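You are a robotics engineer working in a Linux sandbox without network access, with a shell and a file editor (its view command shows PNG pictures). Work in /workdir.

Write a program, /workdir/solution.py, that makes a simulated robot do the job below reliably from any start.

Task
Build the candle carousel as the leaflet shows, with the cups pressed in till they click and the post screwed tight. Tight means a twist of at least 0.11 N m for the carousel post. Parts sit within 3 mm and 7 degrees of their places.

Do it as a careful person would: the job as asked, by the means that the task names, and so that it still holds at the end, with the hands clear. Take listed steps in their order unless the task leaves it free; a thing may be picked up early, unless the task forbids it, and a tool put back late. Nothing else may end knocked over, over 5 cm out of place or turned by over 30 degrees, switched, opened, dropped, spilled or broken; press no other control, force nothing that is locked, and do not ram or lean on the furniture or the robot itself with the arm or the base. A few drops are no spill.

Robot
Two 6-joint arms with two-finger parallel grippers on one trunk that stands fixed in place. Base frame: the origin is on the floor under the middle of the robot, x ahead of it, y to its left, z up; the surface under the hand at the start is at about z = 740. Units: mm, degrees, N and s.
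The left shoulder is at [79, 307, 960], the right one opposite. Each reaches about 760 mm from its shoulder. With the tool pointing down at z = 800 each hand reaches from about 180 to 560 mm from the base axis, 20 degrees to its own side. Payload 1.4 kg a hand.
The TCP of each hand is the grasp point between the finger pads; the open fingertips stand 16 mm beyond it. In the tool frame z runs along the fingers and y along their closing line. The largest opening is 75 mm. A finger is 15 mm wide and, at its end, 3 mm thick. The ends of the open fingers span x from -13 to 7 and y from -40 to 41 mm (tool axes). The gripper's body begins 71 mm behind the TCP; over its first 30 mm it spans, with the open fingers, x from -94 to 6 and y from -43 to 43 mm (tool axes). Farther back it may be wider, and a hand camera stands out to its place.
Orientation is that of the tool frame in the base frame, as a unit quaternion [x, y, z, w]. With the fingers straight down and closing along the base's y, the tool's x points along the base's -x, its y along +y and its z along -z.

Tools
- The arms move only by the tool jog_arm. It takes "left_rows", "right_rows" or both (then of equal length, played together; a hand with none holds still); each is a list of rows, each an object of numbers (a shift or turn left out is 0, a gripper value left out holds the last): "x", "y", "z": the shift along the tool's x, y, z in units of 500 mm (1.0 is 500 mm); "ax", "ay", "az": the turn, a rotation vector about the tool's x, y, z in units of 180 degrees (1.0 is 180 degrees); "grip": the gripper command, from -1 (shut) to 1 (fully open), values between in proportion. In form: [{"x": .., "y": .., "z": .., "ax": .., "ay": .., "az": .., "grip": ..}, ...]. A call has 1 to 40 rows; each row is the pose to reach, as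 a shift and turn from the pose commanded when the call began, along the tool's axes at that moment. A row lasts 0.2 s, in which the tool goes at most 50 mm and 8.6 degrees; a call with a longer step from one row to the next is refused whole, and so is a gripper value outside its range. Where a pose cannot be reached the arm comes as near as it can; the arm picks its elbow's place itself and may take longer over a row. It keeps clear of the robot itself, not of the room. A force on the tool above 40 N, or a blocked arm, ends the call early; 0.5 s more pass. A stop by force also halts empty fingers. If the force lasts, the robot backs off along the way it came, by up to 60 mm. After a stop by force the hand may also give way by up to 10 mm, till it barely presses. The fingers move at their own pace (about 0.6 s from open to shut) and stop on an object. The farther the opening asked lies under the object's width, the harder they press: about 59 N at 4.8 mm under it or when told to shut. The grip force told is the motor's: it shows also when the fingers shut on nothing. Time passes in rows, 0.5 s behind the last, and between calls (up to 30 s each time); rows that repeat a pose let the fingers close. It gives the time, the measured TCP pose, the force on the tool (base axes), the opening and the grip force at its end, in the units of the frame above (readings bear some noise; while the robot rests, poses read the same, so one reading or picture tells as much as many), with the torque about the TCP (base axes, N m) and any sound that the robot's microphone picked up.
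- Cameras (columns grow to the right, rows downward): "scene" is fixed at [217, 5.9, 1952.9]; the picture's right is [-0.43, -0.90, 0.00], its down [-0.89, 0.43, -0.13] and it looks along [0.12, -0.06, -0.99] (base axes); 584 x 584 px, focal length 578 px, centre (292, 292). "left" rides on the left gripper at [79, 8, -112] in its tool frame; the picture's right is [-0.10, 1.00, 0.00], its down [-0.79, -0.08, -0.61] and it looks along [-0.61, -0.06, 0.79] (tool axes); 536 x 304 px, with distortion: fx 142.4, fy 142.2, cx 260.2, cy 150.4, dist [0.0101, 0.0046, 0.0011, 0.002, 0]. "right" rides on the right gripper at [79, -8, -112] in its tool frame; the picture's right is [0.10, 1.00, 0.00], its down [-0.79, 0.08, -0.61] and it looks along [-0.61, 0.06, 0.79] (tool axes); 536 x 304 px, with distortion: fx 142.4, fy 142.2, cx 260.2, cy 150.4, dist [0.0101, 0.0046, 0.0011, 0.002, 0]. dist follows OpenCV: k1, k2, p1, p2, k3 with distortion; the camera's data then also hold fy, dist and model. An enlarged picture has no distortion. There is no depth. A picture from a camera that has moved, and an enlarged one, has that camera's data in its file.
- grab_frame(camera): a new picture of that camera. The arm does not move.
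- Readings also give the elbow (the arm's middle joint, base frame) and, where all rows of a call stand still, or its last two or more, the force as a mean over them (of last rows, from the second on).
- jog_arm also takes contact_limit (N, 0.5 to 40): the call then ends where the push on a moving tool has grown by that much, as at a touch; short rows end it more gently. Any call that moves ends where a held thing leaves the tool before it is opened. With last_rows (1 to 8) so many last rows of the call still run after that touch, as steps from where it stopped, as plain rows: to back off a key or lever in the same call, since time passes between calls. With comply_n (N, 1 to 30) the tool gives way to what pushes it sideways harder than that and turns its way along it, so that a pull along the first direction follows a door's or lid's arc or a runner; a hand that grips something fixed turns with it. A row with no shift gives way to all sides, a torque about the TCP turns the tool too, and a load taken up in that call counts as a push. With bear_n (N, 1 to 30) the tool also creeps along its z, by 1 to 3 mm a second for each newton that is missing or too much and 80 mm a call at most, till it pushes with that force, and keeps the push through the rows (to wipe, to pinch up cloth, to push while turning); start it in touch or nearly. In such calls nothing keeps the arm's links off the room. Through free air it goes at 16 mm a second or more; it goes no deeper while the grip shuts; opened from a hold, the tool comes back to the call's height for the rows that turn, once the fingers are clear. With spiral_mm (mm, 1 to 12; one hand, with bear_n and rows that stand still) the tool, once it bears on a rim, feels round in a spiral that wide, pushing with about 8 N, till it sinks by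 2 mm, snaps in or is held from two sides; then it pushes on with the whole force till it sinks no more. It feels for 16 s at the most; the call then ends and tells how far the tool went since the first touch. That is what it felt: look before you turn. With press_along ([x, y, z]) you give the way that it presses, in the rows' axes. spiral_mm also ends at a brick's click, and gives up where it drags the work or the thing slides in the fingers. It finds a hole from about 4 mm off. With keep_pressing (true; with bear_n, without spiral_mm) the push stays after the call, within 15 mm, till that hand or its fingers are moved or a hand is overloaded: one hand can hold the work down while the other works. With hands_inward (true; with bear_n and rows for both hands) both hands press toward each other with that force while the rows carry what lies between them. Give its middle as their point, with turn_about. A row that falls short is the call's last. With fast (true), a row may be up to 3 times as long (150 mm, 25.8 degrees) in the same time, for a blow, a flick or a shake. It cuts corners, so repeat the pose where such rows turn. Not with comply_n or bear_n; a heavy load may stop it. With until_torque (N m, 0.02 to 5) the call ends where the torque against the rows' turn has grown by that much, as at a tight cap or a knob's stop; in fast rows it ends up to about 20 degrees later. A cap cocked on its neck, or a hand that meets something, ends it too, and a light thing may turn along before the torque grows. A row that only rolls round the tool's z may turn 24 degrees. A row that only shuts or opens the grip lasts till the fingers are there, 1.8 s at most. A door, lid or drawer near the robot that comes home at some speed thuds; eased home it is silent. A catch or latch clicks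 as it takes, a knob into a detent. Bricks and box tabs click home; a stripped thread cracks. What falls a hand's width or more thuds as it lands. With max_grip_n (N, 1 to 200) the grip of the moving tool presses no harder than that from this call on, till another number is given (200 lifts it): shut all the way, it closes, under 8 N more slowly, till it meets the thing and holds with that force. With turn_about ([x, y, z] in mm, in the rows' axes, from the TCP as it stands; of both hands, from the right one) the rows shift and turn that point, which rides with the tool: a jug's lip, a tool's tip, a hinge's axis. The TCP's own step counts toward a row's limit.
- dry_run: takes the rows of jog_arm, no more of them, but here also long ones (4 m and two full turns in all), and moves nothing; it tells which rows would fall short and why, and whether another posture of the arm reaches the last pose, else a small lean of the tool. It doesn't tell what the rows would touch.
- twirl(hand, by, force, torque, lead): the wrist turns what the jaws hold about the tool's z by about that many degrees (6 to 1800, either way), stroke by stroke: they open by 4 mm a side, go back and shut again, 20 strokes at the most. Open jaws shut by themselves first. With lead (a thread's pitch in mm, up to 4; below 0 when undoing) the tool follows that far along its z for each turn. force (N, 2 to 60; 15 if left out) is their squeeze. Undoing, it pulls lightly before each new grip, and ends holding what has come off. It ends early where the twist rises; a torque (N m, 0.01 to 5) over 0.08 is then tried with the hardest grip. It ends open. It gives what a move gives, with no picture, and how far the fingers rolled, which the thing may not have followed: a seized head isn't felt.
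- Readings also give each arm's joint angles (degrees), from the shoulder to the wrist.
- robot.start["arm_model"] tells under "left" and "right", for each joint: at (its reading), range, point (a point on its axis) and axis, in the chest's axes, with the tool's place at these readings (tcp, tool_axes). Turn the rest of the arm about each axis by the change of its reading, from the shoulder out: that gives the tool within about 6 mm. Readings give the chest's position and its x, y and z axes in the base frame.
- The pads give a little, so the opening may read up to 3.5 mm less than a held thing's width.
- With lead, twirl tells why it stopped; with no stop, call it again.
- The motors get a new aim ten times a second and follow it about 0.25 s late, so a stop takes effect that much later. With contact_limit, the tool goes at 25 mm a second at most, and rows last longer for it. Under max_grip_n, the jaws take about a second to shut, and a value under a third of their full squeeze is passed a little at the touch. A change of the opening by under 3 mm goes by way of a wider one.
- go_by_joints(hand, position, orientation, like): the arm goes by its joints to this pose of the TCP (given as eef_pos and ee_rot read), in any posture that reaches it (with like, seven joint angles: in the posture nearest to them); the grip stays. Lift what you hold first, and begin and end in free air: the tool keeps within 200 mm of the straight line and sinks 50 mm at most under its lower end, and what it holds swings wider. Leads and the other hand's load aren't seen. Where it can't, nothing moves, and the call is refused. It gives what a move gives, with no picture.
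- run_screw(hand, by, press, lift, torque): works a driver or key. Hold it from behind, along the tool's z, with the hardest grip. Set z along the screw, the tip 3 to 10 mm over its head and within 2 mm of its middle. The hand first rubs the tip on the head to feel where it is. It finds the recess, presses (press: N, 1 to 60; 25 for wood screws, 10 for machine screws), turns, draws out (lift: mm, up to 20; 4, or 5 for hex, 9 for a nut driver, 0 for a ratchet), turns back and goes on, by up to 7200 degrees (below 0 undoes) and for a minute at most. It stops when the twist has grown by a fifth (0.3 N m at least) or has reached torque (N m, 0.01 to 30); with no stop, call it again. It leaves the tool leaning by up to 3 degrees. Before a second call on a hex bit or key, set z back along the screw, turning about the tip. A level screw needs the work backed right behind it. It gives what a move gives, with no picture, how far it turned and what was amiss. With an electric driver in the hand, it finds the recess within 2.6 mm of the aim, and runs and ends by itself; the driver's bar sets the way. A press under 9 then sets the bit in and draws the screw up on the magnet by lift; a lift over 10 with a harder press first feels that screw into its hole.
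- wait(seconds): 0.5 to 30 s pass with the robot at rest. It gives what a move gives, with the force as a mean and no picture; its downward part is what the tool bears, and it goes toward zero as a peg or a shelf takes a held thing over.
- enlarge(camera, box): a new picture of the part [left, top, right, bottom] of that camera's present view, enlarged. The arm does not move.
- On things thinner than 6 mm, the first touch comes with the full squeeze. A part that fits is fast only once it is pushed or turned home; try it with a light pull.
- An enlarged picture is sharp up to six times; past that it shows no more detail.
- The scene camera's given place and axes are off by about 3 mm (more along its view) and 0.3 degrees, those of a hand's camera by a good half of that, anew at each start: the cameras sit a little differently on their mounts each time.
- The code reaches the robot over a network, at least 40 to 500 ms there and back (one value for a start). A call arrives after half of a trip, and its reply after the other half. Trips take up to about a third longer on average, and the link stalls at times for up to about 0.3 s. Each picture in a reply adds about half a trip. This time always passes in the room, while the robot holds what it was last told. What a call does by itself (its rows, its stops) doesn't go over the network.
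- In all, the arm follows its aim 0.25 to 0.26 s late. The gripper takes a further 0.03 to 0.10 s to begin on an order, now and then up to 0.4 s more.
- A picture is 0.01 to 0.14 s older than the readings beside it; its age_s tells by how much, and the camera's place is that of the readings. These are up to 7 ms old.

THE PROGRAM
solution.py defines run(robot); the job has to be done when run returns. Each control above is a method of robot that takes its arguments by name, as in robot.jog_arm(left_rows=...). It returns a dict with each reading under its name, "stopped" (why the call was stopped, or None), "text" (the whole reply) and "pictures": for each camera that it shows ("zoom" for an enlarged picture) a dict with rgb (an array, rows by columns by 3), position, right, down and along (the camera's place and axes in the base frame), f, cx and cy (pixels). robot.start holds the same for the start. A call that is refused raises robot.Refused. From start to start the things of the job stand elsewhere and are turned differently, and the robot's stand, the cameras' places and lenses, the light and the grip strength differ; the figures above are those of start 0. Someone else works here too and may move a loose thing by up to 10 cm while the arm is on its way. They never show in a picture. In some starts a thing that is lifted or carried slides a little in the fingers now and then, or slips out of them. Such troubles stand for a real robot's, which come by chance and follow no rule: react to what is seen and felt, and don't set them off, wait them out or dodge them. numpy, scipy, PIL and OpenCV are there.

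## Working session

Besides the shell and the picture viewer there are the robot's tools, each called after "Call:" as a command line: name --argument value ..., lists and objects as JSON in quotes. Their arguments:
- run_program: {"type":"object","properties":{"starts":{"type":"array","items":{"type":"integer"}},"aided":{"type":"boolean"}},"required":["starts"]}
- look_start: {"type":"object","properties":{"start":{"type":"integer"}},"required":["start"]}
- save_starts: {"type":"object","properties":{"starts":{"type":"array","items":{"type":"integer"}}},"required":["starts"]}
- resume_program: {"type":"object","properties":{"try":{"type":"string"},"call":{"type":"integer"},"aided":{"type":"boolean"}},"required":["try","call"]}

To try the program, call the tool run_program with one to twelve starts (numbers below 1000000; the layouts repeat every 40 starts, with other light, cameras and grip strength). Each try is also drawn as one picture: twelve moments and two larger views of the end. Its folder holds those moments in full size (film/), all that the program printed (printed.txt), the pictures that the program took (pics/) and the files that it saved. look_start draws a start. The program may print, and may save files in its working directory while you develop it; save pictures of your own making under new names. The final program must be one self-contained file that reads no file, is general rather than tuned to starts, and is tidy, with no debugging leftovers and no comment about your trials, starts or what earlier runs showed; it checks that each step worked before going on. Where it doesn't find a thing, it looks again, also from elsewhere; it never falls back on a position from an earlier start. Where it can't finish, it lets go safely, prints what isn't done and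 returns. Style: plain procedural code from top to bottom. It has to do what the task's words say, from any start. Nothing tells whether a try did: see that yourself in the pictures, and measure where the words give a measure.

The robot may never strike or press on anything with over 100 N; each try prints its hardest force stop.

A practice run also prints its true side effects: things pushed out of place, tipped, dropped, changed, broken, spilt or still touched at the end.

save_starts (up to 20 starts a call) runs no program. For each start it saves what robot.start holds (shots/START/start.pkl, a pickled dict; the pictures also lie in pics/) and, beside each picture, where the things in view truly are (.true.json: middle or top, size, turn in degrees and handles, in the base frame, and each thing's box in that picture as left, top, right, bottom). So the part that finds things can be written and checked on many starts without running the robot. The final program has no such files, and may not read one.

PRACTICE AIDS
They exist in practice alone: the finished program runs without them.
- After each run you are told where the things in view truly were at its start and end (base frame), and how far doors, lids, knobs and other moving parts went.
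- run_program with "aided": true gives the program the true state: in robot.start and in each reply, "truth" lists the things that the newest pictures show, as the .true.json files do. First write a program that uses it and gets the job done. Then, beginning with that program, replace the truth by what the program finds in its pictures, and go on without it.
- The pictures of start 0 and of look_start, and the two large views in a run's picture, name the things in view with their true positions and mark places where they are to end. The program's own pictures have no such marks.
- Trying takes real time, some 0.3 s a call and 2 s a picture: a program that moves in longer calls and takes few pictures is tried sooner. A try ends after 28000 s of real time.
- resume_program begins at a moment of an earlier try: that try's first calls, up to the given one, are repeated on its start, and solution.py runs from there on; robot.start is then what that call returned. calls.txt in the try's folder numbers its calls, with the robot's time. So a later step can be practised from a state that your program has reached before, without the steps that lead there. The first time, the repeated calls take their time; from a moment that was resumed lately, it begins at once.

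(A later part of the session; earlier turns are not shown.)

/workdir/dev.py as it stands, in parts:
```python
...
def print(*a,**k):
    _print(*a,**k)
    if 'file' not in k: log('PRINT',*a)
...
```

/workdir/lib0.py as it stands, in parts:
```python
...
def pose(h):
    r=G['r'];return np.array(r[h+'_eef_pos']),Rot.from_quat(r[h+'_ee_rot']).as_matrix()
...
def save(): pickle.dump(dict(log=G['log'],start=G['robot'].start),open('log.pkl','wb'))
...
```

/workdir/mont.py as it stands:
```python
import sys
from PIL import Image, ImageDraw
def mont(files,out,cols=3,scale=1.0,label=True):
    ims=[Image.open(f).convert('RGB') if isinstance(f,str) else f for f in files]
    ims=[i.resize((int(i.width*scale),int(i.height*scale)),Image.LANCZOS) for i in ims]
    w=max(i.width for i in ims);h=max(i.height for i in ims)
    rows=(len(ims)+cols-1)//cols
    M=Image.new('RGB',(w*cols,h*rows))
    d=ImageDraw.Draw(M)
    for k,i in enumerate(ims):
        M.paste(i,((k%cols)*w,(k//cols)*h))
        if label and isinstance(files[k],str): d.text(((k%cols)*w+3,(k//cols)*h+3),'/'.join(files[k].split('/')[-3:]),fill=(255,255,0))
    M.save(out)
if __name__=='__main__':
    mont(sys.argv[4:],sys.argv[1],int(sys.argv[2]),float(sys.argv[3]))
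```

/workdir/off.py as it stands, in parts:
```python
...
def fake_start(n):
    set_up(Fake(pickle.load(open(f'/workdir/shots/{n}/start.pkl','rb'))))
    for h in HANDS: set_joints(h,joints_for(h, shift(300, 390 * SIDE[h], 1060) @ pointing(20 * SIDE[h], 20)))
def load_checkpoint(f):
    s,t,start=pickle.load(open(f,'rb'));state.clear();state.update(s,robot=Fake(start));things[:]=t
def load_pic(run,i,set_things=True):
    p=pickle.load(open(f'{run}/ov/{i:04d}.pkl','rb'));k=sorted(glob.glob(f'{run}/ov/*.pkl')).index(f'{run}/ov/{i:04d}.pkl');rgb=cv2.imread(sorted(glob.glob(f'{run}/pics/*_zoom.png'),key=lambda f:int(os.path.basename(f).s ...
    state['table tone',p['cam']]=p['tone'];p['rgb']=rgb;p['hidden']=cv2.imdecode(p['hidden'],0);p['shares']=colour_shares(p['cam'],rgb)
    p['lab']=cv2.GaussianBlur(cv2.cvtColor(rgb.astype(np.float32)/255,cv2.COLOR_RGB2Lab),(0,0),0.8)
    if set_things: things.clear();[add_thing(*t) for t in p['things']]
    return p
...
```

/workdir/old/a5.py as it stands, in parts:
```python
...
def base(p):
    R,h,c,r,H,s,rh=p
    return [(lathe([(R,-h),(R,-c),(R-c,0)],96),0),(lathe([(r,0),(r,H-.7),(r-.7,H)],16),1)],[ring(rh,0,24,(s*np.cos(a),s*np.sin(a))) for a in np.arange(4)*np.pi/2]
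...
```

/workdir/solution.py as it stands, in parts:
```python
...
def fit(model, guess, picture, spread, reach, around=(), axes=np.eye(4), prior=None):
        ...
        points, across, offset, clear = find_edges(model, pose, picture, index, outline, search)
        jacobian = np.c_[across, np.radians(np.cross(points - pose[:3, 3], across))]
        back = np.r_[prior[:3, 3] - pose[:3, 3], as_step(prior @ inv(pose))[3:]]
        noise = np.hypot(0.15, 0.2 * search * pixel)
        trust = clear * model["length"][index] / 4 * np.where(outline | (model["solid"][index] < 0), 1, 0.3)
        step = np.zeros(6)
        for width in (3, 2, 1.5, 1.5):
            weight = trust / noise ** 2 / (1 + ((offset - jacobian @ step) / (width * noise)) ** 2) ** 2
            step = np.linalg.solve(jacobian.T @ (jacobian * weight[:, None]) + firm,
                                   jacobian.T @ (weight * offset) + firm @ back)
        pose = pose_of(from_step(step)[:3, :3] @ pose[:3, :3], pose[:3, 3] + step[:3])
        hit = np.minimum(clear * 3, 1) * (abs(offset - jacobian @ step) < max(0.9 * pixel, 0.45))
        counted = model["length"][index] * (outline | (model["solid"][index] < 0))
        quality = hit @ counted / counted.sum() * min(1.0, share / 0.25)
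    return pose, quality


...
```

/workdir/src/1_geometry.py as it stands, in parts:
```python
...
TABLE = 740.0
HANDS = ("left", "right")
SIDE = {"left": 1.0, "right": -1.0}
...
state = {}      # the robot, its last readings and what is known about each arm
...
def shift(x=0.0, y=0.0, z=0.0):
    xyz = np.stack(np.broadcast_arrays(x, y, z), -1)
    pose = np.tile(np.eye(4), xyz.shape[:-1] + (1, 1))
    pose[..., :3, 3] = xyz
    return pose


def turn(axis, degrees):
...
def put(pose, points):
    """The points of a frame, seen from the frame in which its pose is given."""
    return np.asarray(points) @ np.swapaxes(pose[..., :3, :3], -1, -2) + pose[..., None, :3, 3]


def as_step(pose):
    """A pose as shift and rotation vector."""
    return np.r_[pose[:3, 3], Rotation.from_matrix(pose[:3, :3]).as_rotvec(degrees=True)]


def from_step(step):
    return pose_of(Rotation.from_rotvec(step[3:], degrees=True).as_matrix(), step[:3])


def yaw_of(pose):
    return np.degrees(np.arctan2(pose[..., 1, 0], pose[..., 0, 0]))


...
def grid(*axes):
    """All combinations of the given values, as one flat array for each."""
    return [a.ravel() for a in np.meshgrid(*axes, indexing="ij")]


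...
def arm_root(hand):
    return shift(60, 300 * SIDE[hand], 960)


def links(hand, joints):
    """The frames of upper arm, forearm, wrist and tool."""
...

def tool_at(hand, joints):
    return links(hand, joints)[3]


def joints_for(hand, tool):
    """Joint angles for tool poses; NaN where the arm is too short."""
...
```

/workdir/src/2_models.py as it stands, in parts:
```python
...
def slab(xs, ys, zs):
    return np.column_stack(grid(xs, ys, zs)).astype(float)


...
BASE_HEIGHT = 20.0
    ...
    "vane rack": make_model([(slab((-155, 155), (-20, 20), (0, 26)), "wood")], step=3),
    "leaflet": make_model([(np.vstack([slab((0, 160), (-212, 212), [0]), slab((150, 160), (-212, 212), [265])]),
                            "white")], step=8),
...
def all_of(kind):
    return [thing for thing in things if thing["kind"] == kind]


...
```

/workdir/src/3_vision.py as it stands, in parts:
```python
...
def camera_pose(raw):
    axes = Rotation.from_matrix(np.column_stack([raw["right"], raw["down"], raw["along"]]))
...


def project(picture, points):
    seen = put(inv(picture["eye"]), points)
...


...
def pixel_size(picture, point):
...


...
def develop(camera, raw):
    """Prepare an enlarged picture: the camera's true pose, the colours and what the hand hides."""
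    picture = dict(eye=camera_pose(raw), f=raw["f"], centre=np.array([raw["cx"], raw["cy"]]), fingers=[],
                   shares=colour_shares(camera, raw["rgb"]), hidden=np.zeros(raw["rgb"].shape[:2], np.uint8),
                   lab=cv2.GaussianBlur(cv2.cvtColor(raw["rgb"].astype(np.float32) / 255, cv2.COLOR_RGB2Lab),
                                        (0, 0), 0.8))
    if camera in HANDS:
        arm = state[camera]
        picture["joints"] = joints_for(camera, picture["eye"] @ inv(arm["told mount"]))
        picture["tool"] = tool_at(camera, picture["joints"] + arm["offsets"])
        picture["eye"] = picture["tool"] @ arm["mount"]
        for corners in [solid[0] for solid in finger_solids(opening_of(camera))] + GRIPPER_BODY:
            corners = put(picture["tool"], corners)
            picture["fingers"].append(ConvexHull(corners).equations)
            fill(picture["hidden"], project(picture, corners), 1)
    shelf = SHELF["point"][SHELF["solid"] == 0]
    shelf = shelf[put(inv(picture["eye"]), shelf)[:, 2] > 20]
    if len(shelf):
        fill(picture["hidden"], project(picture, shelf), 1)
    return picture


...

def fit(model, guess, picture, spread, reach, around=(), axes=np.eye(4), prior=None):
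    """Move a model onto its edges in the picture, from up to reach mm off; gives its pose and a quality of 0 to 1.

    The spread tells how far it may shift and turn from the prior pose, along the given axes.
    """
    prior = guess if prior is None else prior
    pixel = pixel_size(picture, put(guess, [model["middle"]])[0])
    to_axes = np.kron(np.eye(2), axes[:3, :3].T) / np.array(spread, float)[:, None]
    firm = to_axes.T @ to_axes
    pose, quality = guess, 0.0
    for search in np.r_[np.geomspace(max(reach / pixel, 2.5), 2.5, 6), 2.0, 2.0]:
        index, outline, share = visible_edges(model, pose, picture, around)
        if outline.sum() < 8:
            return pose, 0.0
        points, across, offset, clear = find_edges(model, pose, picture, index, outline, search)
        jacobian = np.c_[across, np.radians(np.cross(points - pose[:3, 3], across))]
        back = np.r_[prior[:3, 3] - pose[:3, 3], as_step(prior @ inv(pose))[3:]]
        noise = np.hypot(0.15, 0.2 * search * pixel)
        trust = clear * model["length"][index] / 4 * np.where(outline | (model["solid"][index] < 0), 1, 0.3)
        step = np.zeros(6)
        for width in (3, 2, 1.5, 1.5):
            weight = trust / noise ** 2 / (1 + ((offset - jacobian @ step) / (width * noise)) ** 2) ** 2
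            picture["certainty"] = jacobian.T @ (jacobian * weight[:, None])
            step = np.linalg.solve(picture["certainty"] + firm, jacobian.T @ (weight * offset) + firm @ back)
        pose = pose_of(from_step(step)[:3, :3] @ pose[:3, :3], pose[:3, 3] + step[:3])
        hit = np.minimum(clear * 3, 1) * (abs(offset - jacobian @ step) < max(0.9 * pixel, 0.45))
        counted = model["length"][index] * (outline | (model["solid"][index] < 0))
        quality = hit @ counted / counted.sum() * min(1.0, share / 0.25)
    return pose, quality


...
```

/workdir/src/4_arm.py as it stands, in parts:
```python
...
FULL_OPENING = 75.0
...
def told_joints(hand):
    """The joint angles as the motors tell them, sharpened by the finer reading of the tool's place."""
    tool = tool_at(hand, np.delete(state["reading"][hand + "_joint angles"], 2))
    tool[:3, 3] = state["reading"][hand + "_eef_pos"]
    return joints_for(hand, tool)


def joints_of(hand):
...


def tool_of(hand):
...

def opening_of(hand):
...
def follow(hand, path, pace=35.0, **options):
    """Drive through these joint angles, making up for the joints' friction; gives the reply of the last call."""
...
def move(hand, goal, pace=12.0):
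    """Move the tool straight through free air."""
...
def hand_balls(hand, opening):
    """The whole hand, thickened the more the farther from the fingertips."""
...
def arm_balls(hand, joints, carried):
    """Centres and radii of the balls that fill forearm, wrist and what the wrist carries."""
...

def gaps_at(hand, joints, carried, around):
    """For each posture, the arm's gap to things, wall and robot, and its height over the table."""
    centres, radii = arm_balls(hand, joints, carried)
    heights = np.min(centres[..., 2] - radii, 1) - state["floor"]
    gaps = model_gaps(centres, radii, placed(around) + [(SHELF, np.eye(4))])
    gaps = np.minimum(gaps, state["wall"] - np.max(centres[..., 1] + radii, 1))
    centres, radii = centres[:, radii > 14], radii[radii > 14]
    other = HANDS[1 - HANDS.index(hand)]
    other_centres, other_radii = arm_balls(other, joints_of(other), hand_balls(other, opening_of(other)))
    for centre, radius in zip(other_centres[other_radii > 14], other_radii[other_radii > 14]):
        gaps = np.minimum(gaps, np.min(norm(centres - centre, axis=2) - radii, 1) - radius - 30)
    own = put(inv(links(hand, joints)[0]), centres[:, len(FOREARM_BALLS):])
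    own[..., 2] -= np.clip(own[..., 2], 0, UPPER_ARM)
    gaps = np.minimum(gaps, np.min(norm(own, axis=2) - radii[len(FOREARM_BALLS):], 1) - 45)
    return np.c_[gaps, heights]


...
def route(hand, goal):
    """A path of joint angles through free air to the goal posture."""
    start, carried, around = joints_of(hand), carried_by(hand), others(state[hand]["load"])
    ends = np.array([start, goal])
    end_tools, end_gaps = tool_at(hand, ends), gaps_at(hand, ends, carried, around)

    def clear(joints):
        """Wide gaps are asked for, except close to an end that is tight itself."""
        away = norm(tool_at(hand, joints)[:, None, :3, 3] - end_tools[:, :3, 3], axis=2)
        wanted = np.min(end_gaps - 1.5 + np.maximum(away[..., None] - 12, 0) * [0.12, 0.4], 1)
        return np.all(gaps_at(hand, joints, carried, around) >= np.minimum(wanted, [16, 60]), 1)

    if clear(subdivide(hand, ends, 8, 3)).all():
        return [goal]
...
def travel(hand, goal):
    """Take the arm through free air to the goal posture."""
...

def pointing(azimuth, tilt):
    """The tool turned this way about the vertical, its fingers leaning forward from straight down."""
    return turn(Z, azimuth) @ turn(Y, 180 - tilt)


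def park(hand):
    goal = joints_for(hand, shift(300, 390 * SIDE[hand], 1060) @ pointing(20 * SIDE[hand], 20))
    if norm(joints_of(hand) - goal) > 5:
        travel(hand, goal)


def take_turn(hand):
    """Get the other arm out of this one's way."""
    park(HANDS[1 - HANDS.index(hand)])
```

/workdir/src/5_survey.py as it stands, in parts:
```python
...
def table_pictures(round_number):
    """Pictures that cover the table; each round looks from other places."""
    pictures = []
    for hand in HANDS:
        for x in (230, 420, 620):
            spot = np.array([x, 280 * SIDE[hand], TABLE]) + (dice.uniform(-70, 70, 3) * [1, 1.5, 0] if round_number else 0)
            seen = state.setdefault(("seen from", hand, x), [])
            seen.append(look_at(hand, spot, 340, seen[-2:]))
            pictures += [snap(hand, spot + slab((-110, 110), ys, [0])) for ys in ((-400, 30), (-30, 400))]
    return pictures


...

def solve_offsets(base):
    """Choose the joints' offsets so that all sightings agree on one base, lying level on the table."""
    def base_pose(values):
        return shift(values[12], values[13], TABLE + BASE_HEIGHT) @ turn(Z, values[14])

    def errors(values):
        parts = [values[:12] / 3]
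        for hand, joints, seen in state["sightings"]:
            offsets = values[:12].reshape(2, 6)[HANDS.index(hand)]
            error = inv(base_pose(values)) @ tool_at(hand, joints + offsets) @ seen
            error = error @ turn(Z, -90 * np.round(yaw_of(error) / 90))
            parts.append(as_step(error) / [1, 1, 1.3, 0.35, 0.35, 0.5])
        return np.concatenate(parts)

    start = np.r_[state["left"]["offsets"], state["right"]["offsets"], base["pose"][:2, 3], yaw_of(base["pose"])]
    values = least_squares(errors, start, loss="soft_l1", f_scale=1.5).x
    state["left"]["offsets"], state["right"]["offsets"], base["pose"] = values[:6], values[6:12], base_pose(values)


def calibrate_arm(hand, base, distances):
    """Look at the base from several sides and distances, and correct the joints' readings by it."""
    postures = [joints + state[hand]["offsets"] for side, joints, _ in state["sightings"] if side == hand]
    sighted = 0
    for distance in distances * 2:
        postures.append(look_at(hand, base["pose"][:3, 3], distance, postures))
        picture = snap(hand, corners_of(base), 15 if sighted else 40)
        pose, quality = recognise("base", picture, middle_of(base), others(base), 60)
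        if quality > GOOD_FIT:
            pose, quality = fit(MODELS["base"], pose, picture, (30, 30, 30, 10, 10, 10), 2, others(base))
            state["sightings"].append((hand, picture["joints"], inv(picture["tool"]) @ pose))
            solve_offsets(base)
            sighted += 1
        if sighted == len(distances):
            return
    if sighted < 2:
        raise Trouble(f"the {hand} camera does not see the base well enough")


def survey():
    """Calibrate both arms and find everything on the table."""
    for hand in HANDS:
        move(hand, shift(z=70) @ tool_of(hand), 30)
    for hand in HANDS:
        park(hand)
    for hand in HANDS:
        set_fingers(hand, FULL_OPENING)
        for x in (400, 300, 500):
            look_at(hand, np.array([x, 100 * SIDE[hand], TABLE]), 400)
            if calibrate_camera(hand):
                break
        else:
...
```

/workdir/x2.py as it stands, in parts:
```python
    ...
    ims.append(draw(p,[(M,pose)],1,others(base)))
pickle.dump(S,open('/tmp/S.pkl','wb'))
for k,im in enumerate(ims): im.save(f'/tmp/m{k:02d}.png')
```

View /workdir/v/a.png

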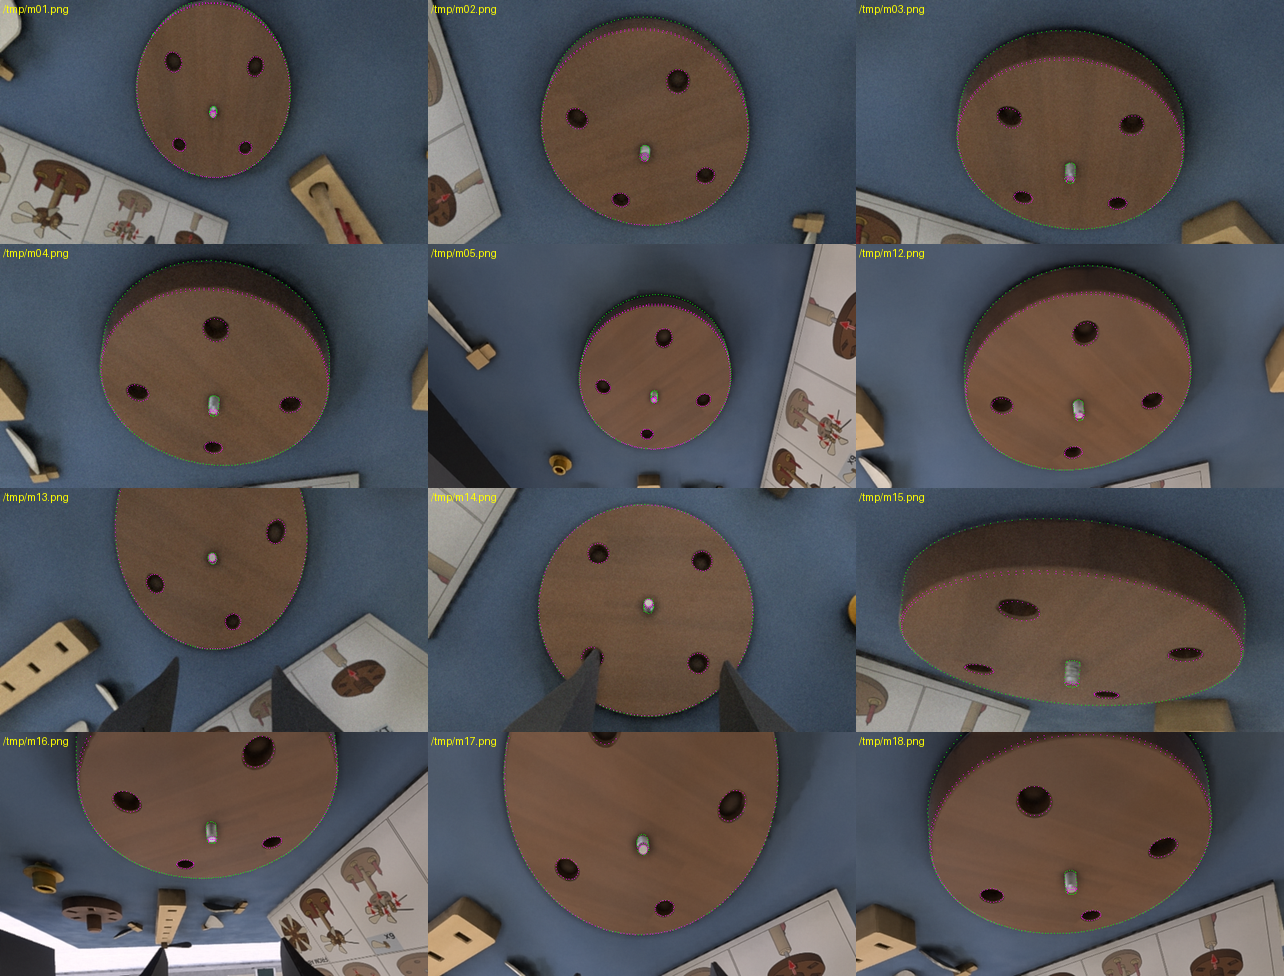

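```bash
cd /workdir && cat > x3.py <<'E'
from off import *
S=[s for s in pickle.load(open('/tmp/S.pkl','rb')) if s[5]>0.7]
fake_start(4)
def torque(h,q):
    up,fo,wr,to=links(h,q)
    pts=[(up@shift(z=132))[:3,3],(fo@shift(120,0,60))[:3,3],wr[:3,3],(to@shift(-44,0,-120))[:3,3]];m=[1.0,1.0,0.5,1.0]
    out=[]
    for k,(fr,first) in enumerate(((up,0),(fo,1),(wr,2))):
        out.append(sum(mm*np.cross(p-fr[:3,3],[0,0,-1])@fr[:3,1] for p,mm in zip(pts[first:],m[first:]))/1000)
    return np.array([0,*out,0,0])
def solve(terms,fixed=False):
    def err(v,raw=False):
        B=shift(v[0],v[1],760)@turn(Z,v[2]) if not fixed else shift(407,-97,760)@turn(Z,76)
        r=[]
        for h,q,seen,C,_,_ in S:
            w=v[3:].reshape(2,-1)[HANDS.index(h)]
            qq=q+w[:6]
            if 'sag' in terms: qq=qq+w[6:12]*torque(h,q)
            if 'gain' in terms: qq=qq+w[12:18]*(q-[30,20,90,50,90,0])/100
            T=tool_at(h,qq)
            if 'mount' in terms: T=T@from_step(w[18:24])
            if 'root' in terms: T=arm_root(h)@from_step(w[24:30])@inv(arm_root(h))@T
            e=as_step(inv(B)@T@seen)
            r.append(e if raw else e/[1,1,1,.3,.3,.3])
        if raw: return np.array(r)
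        pr=np.r_[[3]*6,[5]*6,[2]*6,[1,1,1,.3,.3,.3],[3,3,3,1,1,1]]
        return np.r_[np.concatenate(r),(v[3:].reshape(2,-1)/pr).ravel()]
    v=least_squares(err,np.r_[407,-97,76,np.zeros(60)]).x
    print(terms,fixed,'base',v[:3],'rms',np.sqrt((err(v,True)**2).mean(0)),'cost %.0f'%(err(v)**2).sum())
    for w in v[3:].reshape(2,-1): print('    ',w[:6],*[w[6+6*k:12+6*k] for k,t in enumerate(('sag','gain','mount','root')) if t in terms])
for f in (False,True):
  for t in ([],['sag'],['gain'],['mount'],['root']): solve(t,f)
E
python x3.py
```

```text
[] False base [405.94 -88.57  78.28] rms [1.18 1.15 0.99 0.39 0.32 0.36] cost 129
     [-2.03  0.38  0.72  3.02 -0.34  1.17]
     [ 0.82 -0.09  0.48 -1.07 -0.74  0.66]
['sag'] False base [406.15 -88.62  78.31] rms [1.06 0.87 0.89 0.39 0.32 0.36] cost 115
     [-2.04  0.54  0.11  3.08 -0.32  1.19] [-0.   -0.15  1.14 -2.07 -0.    0.  ]
     [ 0.76 -0.19  0.01 -1.11 -0.79  0.55] [-0.    0.15  0.75  4.7   0.    0.  ]
['gain'] False base [407.05 -84.14  78.66] rms [1.08 0.91 0.93 0.39 0.29 0.3 ] cost 106
     [-2.52 -0.21  1.53  2.85 -0.33  1.13] [ 0.37  0.62  0.36  0.45 -0.35  0.02]
     [ 1.26  0.78 -0.59 -1.03 -0.74  0.75] [-0.37 -0.36  0.91  1.09  0.41  0.32]
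['mount'] False base [405.69 -88.53  78.04] rms [0.9  1.2  1.02 0.39 0.24 0.35] cost 116
     [-1.94  0.27  0.88  2.91 -0.29  0.99] [-0.21  0.71  0.09  0.17  0.12 -0.06]
     [ 0.91 -0.01  0.46 -1.05 -0.79  0.94] [ 0.26 -0.55 -0.44  0.21 -0.1   0.05]
['root'] False base [404.45 -87.57  78.54] rms [1.12 0.85 0.52 0.28 0.21 0.34] cost 86
     [-1.62  0.08  0.56  3.16 -0.71  1.91] [ 0.27  2.57 -0.22  0.81 -0.42  0.18]
     [ 1.22  0.07 -0.16 -0.45 -0.95  1.  ] [-0.27 -2.57 -4.23 -0.22 -0.53  0.14]
[] True base [-1809.2     51.55   980.38] rms [1.51 2.2  1.56 0.69 0.44 0.63] cost 344
     [-1.35  1.42 -0.76  3.14 -0.44 -0.08]
     [-0.48 -0.37  0.82 -0.93 -0.8   1.44]
['sag'] True base [1097.22 -335.66  317.3 ] rms [1.28 1.97 1.1  0.69 0.48 0.63] cost 308
     [-1.34  2.6  -0.03  3.28 -0.42 -0.08] [-0.   -1.13 -1.64 -1.77  0.   -0.  ]
     [-0.53 -1.27  0.49 -1.14 -0.85  1.37] [-0.    0.84  1.15  6.47  0.    0.  ]
['gain'] True base [ 1595.41 -2319.68 -3226.53] rms [1.57 1.34 1.16 0.68 0.5  0.62] cost 289
     [-1.07  1.75 -1.18  3.37 -0.43 -0.15] [-1.33  0.    0.88  0.45 -0.46 -0.71]
     [-0.42 -0.38  0.78 -0.94 -0.72  1.53] [ 0.18  0.68  0.69  0.66 -0.47  0.17]
['mount'] True base [-2439.41 -2294.01 -1132.5 ] rms [1.33 1.34 1.62 0.57 0.3  0.42] cost 229
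     [-1.3   1.   -0.06  2.8  -0.26 -0.19] [-2.22  2.13  1.14  0.69  0.1  -0.15]
     [-0.36 -0.05  0.73 -0.99 -0.87  1.59] [ 0.48 -0.21 -1.77  0.41 -0.21  0.03]
['root'] True base [-2301.06  1519.65 -3605.15] rms [1.18 0.91 0.58 0.29 0.25 0.37] cost 130
     [ 0.16  0.22  0.46  3.13 -0.6   1.35] [15.65  4.99 -0.16  0.58 -0.26 -0.02]
     [-0.87  0.05 -0.18 -0.43 -0.97  1.18] [-5.97  2.1  -4.19 -0.29 -0.52 -0.1 ]
```

```bash
cd /workdir && python - <<'E'
from off import *
for n in range(20):
    s=pickle.load(open(f'shots/{n}/start.pkl','rb'))
    o=[]
    for h in HANDS:
        T=tool_at(h,np.delete(s[h+'_joint angles'],2));o.append((T[:3,3]-s[h+'_eef_pos']).round(1))
    print(n,s['chest position'],s['chest axes'][0],s['chest axes'][2],*o)
E
```

```text
0 [0.1, -0.2, 959.9] [1.0, -0.0002, 0.0] [0.0, 0.0, 1.0] [ 0.4  0.2 -0.2] [-0.3  0.3 -0.1]
1 [-0.0, -0.1, 959.8] [1.0, -0.0002, 0.0] [0.0, 0.0, 1.0] [-0.   0.5  0.1] [0.1 0.2 0.1]
2 [0.1, 0.1, 959.9] [1.0, -0.0002, 0.0] [0.0, 0.0, 1.0] [-0.3 -0.1  0. ] [ 0.   0.4 -0.1]
3 [0.1, 0.0, 960.0] [1.0, -0.0002, 0.0] [0.0, 0.0, 1.0] [-0.4 -0.   0.1] [0.2 0.  0.1]
4 [0.2, -0.0, 959.9] [1.0, -0.0002, 0.0] [0.0, 0.0, 1.0] [ 0.3 -0.3 -0.1] [-0.2  0.1  0.2]
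5 [-0.0, 0.1, 959.9] [1.0, -0.0002, 0.0] [0.0, 0.0, 1.0] [-0.1 -0.2  0.1] [-0.3  0.3  0.1]
6 [0.1, 0.0, 960.0] [1.0, 0.0, 0.0] [0.0, 0.0, 1.0] [-0.2 -0.3 -0.2] [-0.1 -0.3  0. ]
7 [-0.1, 0.1, 960.1] [1.0, -0.0002, 0.0] [0.0, 0.0, 1.0] [-0.3  0.3 -0.2] [-0.2  0.1 -0.1]
8 [0.1, 0.1, 959.8] [1.0, -0.0002, 0.0] [0.0, 0.0, 1.0] [ 0.3 -0.1 -0.2] [-0.  -0.5  0.1]
9 [-0.0, 0.1, 959.9] [1.0, -0.0002, 0.0] [0.0, 0.0, 1.0] [ 0.2 -0.1  0.4] [0.1 0.2 0.1]
10 [0.1, -0.1, 960.2] [1.0, -0.0002, 0.0] [0.0, 0.0, 1.0] [0.6 0.  0.1] [-0.  -0.4 -0.4]
11 [-0.0, 0.1, 959.8] [1.0, -0.0002, 0.0] [0.0, 0.0, 1.0] [ 0.2 -0.   0. ] [-0.3  0.2 -0.1]
12 [0.0, 0.1, 959.9] [1.0, -0.0002, 0.0] [0.0, 0.0, 1.0] [ 0.  -0.  -0.2] [-0.1  0.   0.4]
13 [-0.1, 0.1, 959.9] [1.0, -0.0002, 0.0] [0.0, 0.0, 1.0] [-0.1  0.   0.3] [ 0.  -0.1 -0.1]
14 [-0.1, 0.1, 960.2] [1.0, 0.0, 0.0] [0.0, 0.0, 1.0] [ 0.4  0.  -0.3] [-0.1  0.1 -0.3]
15 [-0.0, 0.1, 959.9] [1.0, -0.0002, 0.0] [0.0, 0.0, 1.0] [ 0.2 -0.3 -0.3] [-0.1  0.4 -0.2]
16 [0.0, -0.1, 960.0] [1.0, -0.0002, 0.0] [0.0, 0.0, 1.0] [0.  0.2 0.1] [ 0.2 -0.1 -0.2]
17 [-0.0, -0.1, 960.1] [1.0, 0.0, 0.0] [0.0, 0.0, 1.0] [ 0.4 -0.  -0.1] [ 0.1 -0.1  0.2]
18 [0.1, -0.1, 959.9] [1.0, -0.0002, 0.0] [0.0, 0.0, 1.0] [-0.4  0.4 -0. ] [ 0.  -0.1  0.1]
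19 [-0.1, -0.0, 960.0] [1.0, -0.0002, 0.0] [0.0, 0.0, 1.0] [ 0.3  0.3 -0.6] [-0.1 -0.1  0.1]
```

```bash
cd /workdir && cat > x3.py <<'E'
from off import *
S=[s for s in pickle.load(open('/tmp/S.pkl','rb')) if s[5]>0.7]
fake_start(4)
def solve(prior):
    def err(v,raw=False):
        B=shift(407,-97,760)@turn(Z,76);W=shift(z=960)@from_step(v[:6])@shift(z=-960)
        r=[]
        for h,q,seen,C,_,_ in S:
            w=v[6:].reshape(2,-1)[HANDS.index(h)]
            e=as_step(inv(B)@W@tool_at(h,q+w[:6])@seen)
            r.append(e if raw else e/[1,1,1,.3,.3,.3])
        if raw: return np.array(r)
        return np.r_[np.concatenate(r),v[6:]/3,v[:6]/prior]
    v=least_squares(err,np.zeros(18)).x
    print(prior,'W',v[:6],'rms',np.sqrt((err(v,True)**2).mean(0)),'cost %.0f'%(err(v)**2).sum(),v[6:12],v[12:])
solve([100,100,.01,.01,.01,10]);solve([100,100,10,.01,.01,10]);solve([100,100,10,2,2,10]);solve([.01,.01,.01,2,2,10]);solve([.01,.01,.01,.01,.01,10])
E
python x3.py; python - <<'E'
import json
for n in (0,4,8,9):
    d=json.load(open(f'/workdir/shots/{n}/pics/000_scene.true.json'));print(n,{k:v for k,v in d.items() if k!='things'},[ (t['name'],t['centre']) for t in d['things'] if 'base' in t['name']])
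E
```

```text
[100, 100, 0.01, 0.01, 0.01, 10] W [ 4.9   7.67 -0.    0.   -0.   -2.28] rms [1.18 1.15 0.99 0.39 0.32 0.36] cost 129 [-2.03  0.38  0.72  3.02 -0.34  1.17] [ 0.82 -0.09  0.48 -1.07 -0.74  0.66]
[100, 100, 10, 0.01, 0.01, 10] W [ 4.99  7.42 -2.96  0.   -0.   -2.33] rms [1.15 1.02 0.93 0.37 0.33 0.36] cost 120 [-2.07  0.04  0.63  3.33 -0.33  1.17] [ 0.88 -0.29  0.11 -0.63 -0.75  0.67]
[100, 100, 10, 2, 2, 10] W [ 4.71  8.43 -3.88  0.19 -0.54 -2.5 ] rms [1.06 1.08 0.67 0.31 0.31 0.37] cost 105 [-2.12  0.38  0.6   3.26 -0.57  1.49] [ 0.89  0.25 -0.07 -0.52 -0.82  0.57]
[0.01, 0.01, 0.01, 2, 2, 10] W [ 0.    0.   -0.    0.06 -0.26 -1.2 ] rms [1.67 1.29 1.06 0.44 0.46 0.55] cost 216 [-2.12  0.86  0.35  2.98 -0.48  0.36] [ 0.49  0.5   0.07 -1.1  -0.79  1.29]
[0.01, 0.01, 0.01, 0.01, 0.01, 10] W [ 0.    0.   -0.    0.   -0.   -1.17] rms [1.67 1.33 1.13 0.47 0.44 0.54] cost 220 [-2.11  0.68  0.3   3.05 -0.38  0.24] [ 0.46  0.22  0.08 -1.07 -0.74  1.27]
0 {'time_s': 0.0} [('carousel base', [369.0, -172.0, 756.0])]
4 {'time_s': 0.0} [('carousel base', [407.0, -97.0, 756.0])]
8 {'time_s': 0.0} [('carousel base', [448.0, -1.0, 756.0])]
9 {'time_s': 0.0} [('carousel base', [411.0, -81.0, 756.0])]
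```

```bash
cd /workdir && cat > x2.py <<'E'
from off import *
run='runs/010_start4'
load_checkpoint(run+'/survey.pkl')
P=[load_pic(run,i,False) for i in (41,42,44,45,47,48,51,52,54,55,57,58)]
for k,p in enumerate(P): Image.fromarray(p['rgb']).save(f'/tmp/n{k:02d}.png')
xs, ys = np.arange(60.0, 1040, 4), np.arange(-900.0, 800, 4)
cells = np.column_stack(grid(xs, ys, [TABLE]))
blue = np.zeros((len(xs), len(ys)), np.float32)
for picture in P:
    pixels = project(picture, cells).reshape(len(xs), len(ys), 2).astype(np.float32)
    blue = np.maximum(blue, cv2.remap(picture["shares"]["table"] * (1 - picture["hidden"]), pixels, None, cv2.INTER_LINEAR))
Image.fromarray((blue[::-1,::-1]*255).astype(np.uint8)).convert('RGB').resize((536,306)).save('/tmp/n12.png')
print([t['pose'][:3,3] for t in all_of('leaflet')])
E
python x2.py; python mont.py v/a.png 3 0.8 /tmp/n??.png
```

```text
[array([ 570., -164.,  740.])]
```

View /workdir/v/a.png

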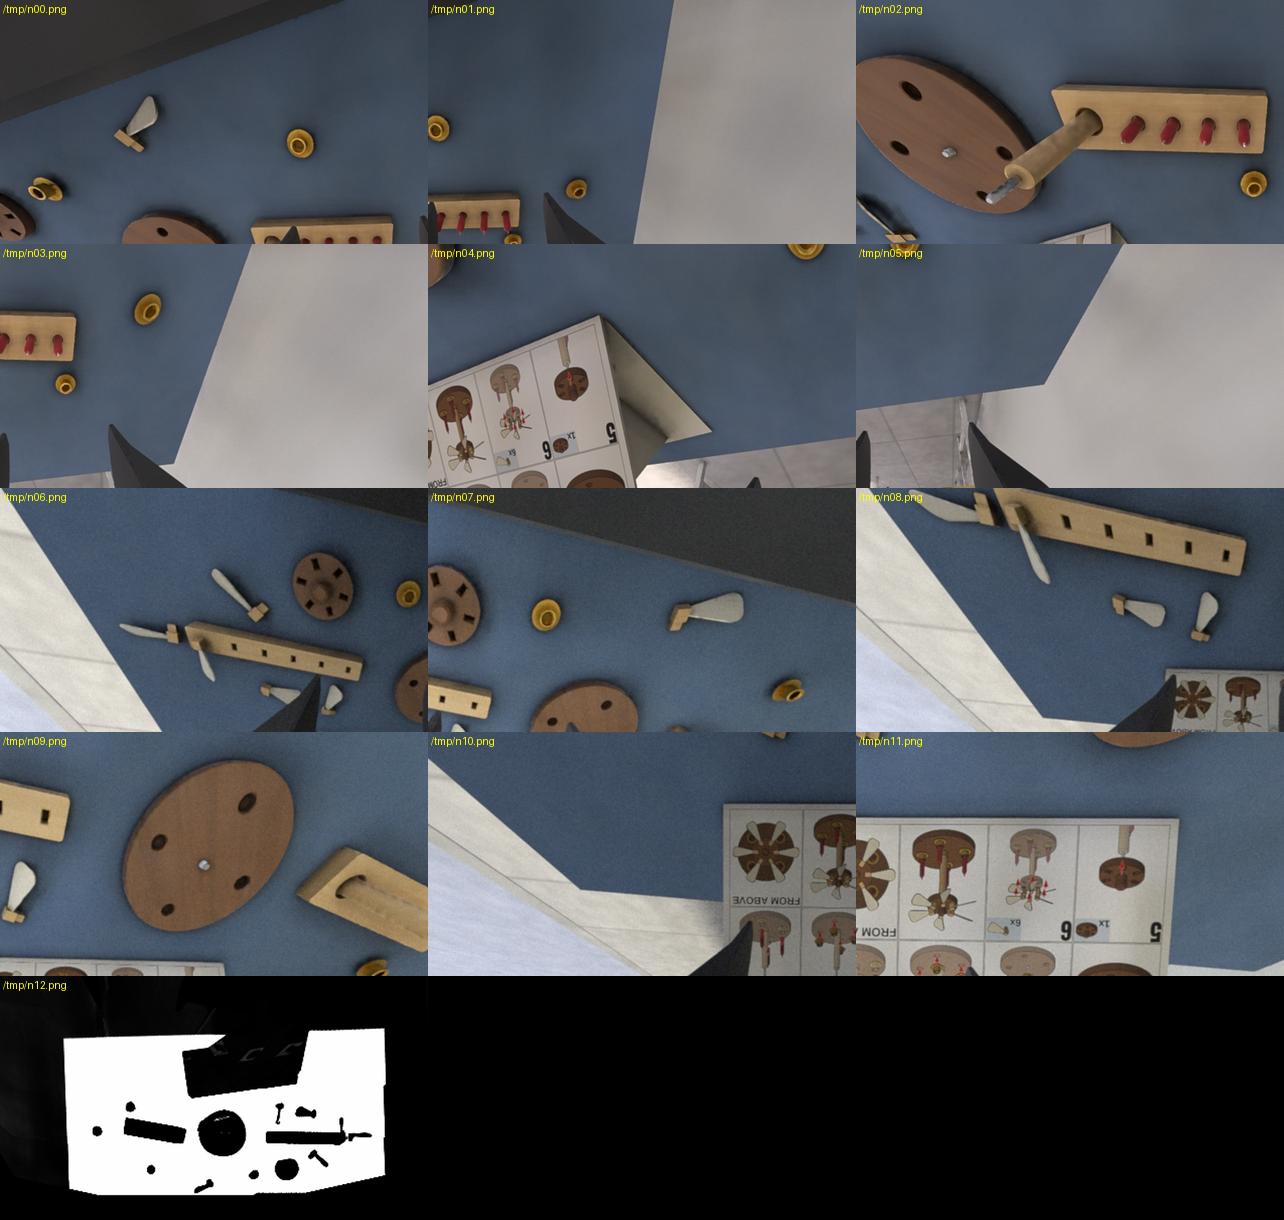

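```bash
cd /workdir && python - <<'E'
def sub(f,a,b,n=1):
    s=open(f).read(); assert s.count(a)>=1,(f,a); open(f,'w').write(s.replace(a,b))
g='src/1_geometry.py'
sub(g,'''    return shift(60, 300 * SIDE[hand], 960)
''','''    return shift(60, 300 * SIDE[hand], 960) @ shift(*state[hand]["root"])
''')
v='src/3_vision.py'
sub(v,'''joints_for(camera, picture["eye"] @ inv(arm["told mount"]))''','''joints_for(camera, shift(*arm["root"]) @ picture["eye"] @ inv(arm["told mount"]))''')
sub(v,'''            picture["certainty"] = jacobian.T @ (jacobian * weight[:, None])
            step = np.linalg.solve(picture["certainty"] + firm, jacobian.T @ (weight * offset) + firm @ back)
''','''            step = np.linalg.solve(jacobian.T @ (jacobian * weight[:, None]) + firm,
                                   jacobian.T @ (weight * offset) + firm @ back)
''')
sub(v,'''def fit(model, guess, picture, spread, reach, around=(), axes=np.eye(4), prior=None):''','''def fit(model, guess, picture, spread, reach, around=(), axes=None, prior=None):''')
sub(v,'''    The spread tells how far it may shift and turn from the prior pose, along the given axes.
    """
    prior = guess if prior is None else prior
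    pixel = pixel_size(picture, put(guess, [model["middle"]])[0])
    to_axes = np.kron(np.eye(2), axes[:3, :3].T) / np.array(spread, float)[:, None]
''','''    The spread tells how far it may shift along and turn about the given axes, away from the prior pose.
    """
    prior = guess if prior is None else prior
    middle = put(guess, [model["middle"]])[0]
    axes = shift(*middle) if axes is None else axes
    pixel = pixel_size(picture, middle)
    lever = np.eye(6)
    lever[:3, 3:] = np.radians(np.cross(axes[:3, 3] - guess[:3, 3], np.eye(3)))
    to_axes = np.kron(np.eye(2), axes[:3, :3].T) @ lever / np.array(spread, float)[:, None]
''')
a='src/4_arm.py'
sub(a,'''    tool[:3, 3] = state["reading"][hand + "_eef_pos"]
''','''    tool[:3, 3] = state["reading"][hand + "_eef_pos"] + state[hand]["root"]
''')
sub(a,'''def gaps_at(hand, joints, carried, around):
    """For each posture, the arm's gap to things, wall and robot, and its height over the table."""''','''def other_hand(hand):
    return HANDS[1 - HANDS.index(hand)]


def parked(hand):
    return joints_for(hand, shift(300, 390 * SIDE[hand], 1060) @ pointing(20 * SIDE[hand], 20))


def gaps_at(hand, joints, carried, around, other_joints=None):
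    """For each posture, the arm's gap to things, wall and robot, and its height over the table."""''')
sub(a,'''    other = HANDS[1 - HANDS.index(hand)]
    other_centres, other_radii = arm_balls(other, joints_of(other), hand_balls(other, opening_of(other)))
''','''    other = other_hand(hand)
    other_joints = parked(other) if other_joints is None else other_joints
    other_centres, other_radii = arm_balls(other, other_joints, hand_balls(other, FULL_OPENING))
''')
sub(a,'''    ends = np.array([start, goal])
    end_tools, end_gaps = tool_at(hand, ends), gaps_at(hand, ends, carried, around)
''','''    ends, other_joints = np.array([start, goal]), joints_of(other_hand(hand))
    end_tools, end_gaps = tool_at(hand, ends), gaps_at(hand, ends, carried, around, other_joints)
''')
sub(a,'''gaps_at(hand, joints, carried, around) >= np.minimum''','''gaps_at(hand, joints, carried, around, other_joints) >= np.minimum''')
sub(a,'''    goal = joints_for(hand, shift(300, 390 * SIDE[hand], 1060) @ pointing(20 * SIDE[hand], 20))
    if norm(joints_of(hand) - goal) > 5:
        travel(hand, goal)


def take_turn(hand):
    """Get the other arm out of this one's way."""
    park(HANDS[1 - HANDS.index(hand)])
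''','''    if norm(joints_of(hand) - parked(hand)) > 12:
        travel(hand, parked(hand))
''')
sub(a,'''def pointing(azimuth, tilt):
    """The tool turned this way about the vertical, its fingers leaning forward from straight down."""
    return turn(Z, azimuth) @ turn(Y, 180 - tilt)


''','')
sub(g,'''def tool_at(hand, joints):''','''def pointing(azimuth, lean):
    """The tool turned this way about the vertical, its fingers leaning forward from straight down."""
    return turn(Z, azimuth) @ turn(Y, 180 - lean)


def tool_at(hand, joints):''')
m='src/2_models.py'
sub(m,'''slab((0, 160), (-212, 212), [0]), slab((150, 160), (-212, 212), [265])''','''slab((0, 300), (-215, 215), [0]), slab((150, 160), (-215, 215), [265])''')
s='src/5_survey.py'
sub(s,'take_turn(hand)','park(other_hand(hand))')
sub(s,'''    for hand in HANDS:
        mount = inv(tool_at(hand, told_joints(hand))) @ camera_pose(robot.start["pictures"][hand])
        state[hand] = {"offsets": np.zeros(6), "slack": np.zeros(6), "told mount": mount, "mount": mount, "load": None}
''','''    for hand in HANDS:
        arm = state[hand] = dict(offsets=np.zeros(6), root=np.zeros(3), slack=np.zeros(6), load=None)
        arm["mount"] = arm["told mount"] = inv(tool_of(hand)) @ camera_pose(robot.start["pictures"][hand])
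''')
t=open(s).read()
i=t.index('def solve_offsets');j=t.index('def calibrate_arm')
t=t[:i]+'''def solve_offsets(base):
    """Choose the offsets of the arms' joints and roots so that all sightings agree on one base, lying level."""
    def base_pose(values):
        return shift(values[18], values[19], TABLE + BASE_HEIGHT) @ turn(Z, values[20])

    def errors(values):
        parts = []
        for hand, joints, seen in state["sightings"]:
            own = values[:18].reshape(2, 9)[HANDS.index(hand)]
            error = inv(base_pose(values)) @ shift(*(own[6:] - state[hand]["root"])) @ tool_at(hand, joints + own[:6])
            error = error @ seen @ turn(Z, -90 * np.round(yaw_of(error @ seen) / 90))
            parts.append(as_step(error) / [1, 1, 1, 0.35, 0.35, 0.45])
        return np.concatenate(parts + [values[:18] / np.tile([1.5, 2, 2, 3, 3, 3, 12, 12, 8], 2)])

    start = [np.r_[state[hand]["offsets"], state[hand]["root"]] for hand in HANDS]
    start = np.r_[np.ravel(start), base["pose"][:2, 3], yaw_of(base["pose"])]
    values = least_squares(errors, start, loss="soft_l1", f_scale=1.5).x
    for hand, own in zip(HANDS, values[:18].reshape(2, 9)):
        state[hand].update(offsets=own[:6], root=own[6:])
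    base["pose"] = base_pose(values)


'''+t[j:]
open(s,'w').write(t)
sub(s,'''        move(hand, shift(z=70) @ tool_of(hand), 30)
''','''        follow(hand, [joints_of(hand) - [0, 10, 0, 0, 0, 0]])
''')
sub(s,'for x in (230, 420, 620):','for x in (230, 400, 570):')
E
grep -n "def recognise" -A 22 src/5_survey.py | head -5; python -c "
import json,glob
for n in range(20):
    T={}
    for c in ['scene','left','right']:
        for t in json.load(open(f'/workdir/shots/{n}/pics/000_{c}.true.json'))['things']: T[(t['name'],tuple(t['centre']))]=t
    print(n,[(t['name'][-4:],t['tilt']) for t in T.values() if t['tilt']>1 and not ('vane' in t['name'] and 74<t['tilt']<78)], len(T))
"
```

```text
34:def recognise(kind, picture, place, around, reach=None):
35-    """The pose and quality of the best fitting thing of this kind near a place."""
36-    model, best = MODELS[kind], (None, 0.0)
37-    levels = [0.0] + [corners_of(thing)[:, 2].min() - TABLE + top for thing in around
38-                      for support, top in (("base", BASE_HEIGHT), ("vane rack", 26), ("candle rack", 28))
0 [('vane', 3)] 16
1 [] 16
2 [('vane', 3)] 16
3 [] 16
4 [('vane', 3)] 16
5 [('vane', 3)] 16
6 [('vane', 3)] 16
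7 [] 16
8 [('vane', 35)] 16
9 [] 16
10 [] 16
11 [] 16
12 [('vane', 15)] 16
13 [] 16
14 [('vane', 144)] 16
15 [] 16
16 [('vane', 3)] 16
17 [] 16
18 [] 16
19 [] 16
```

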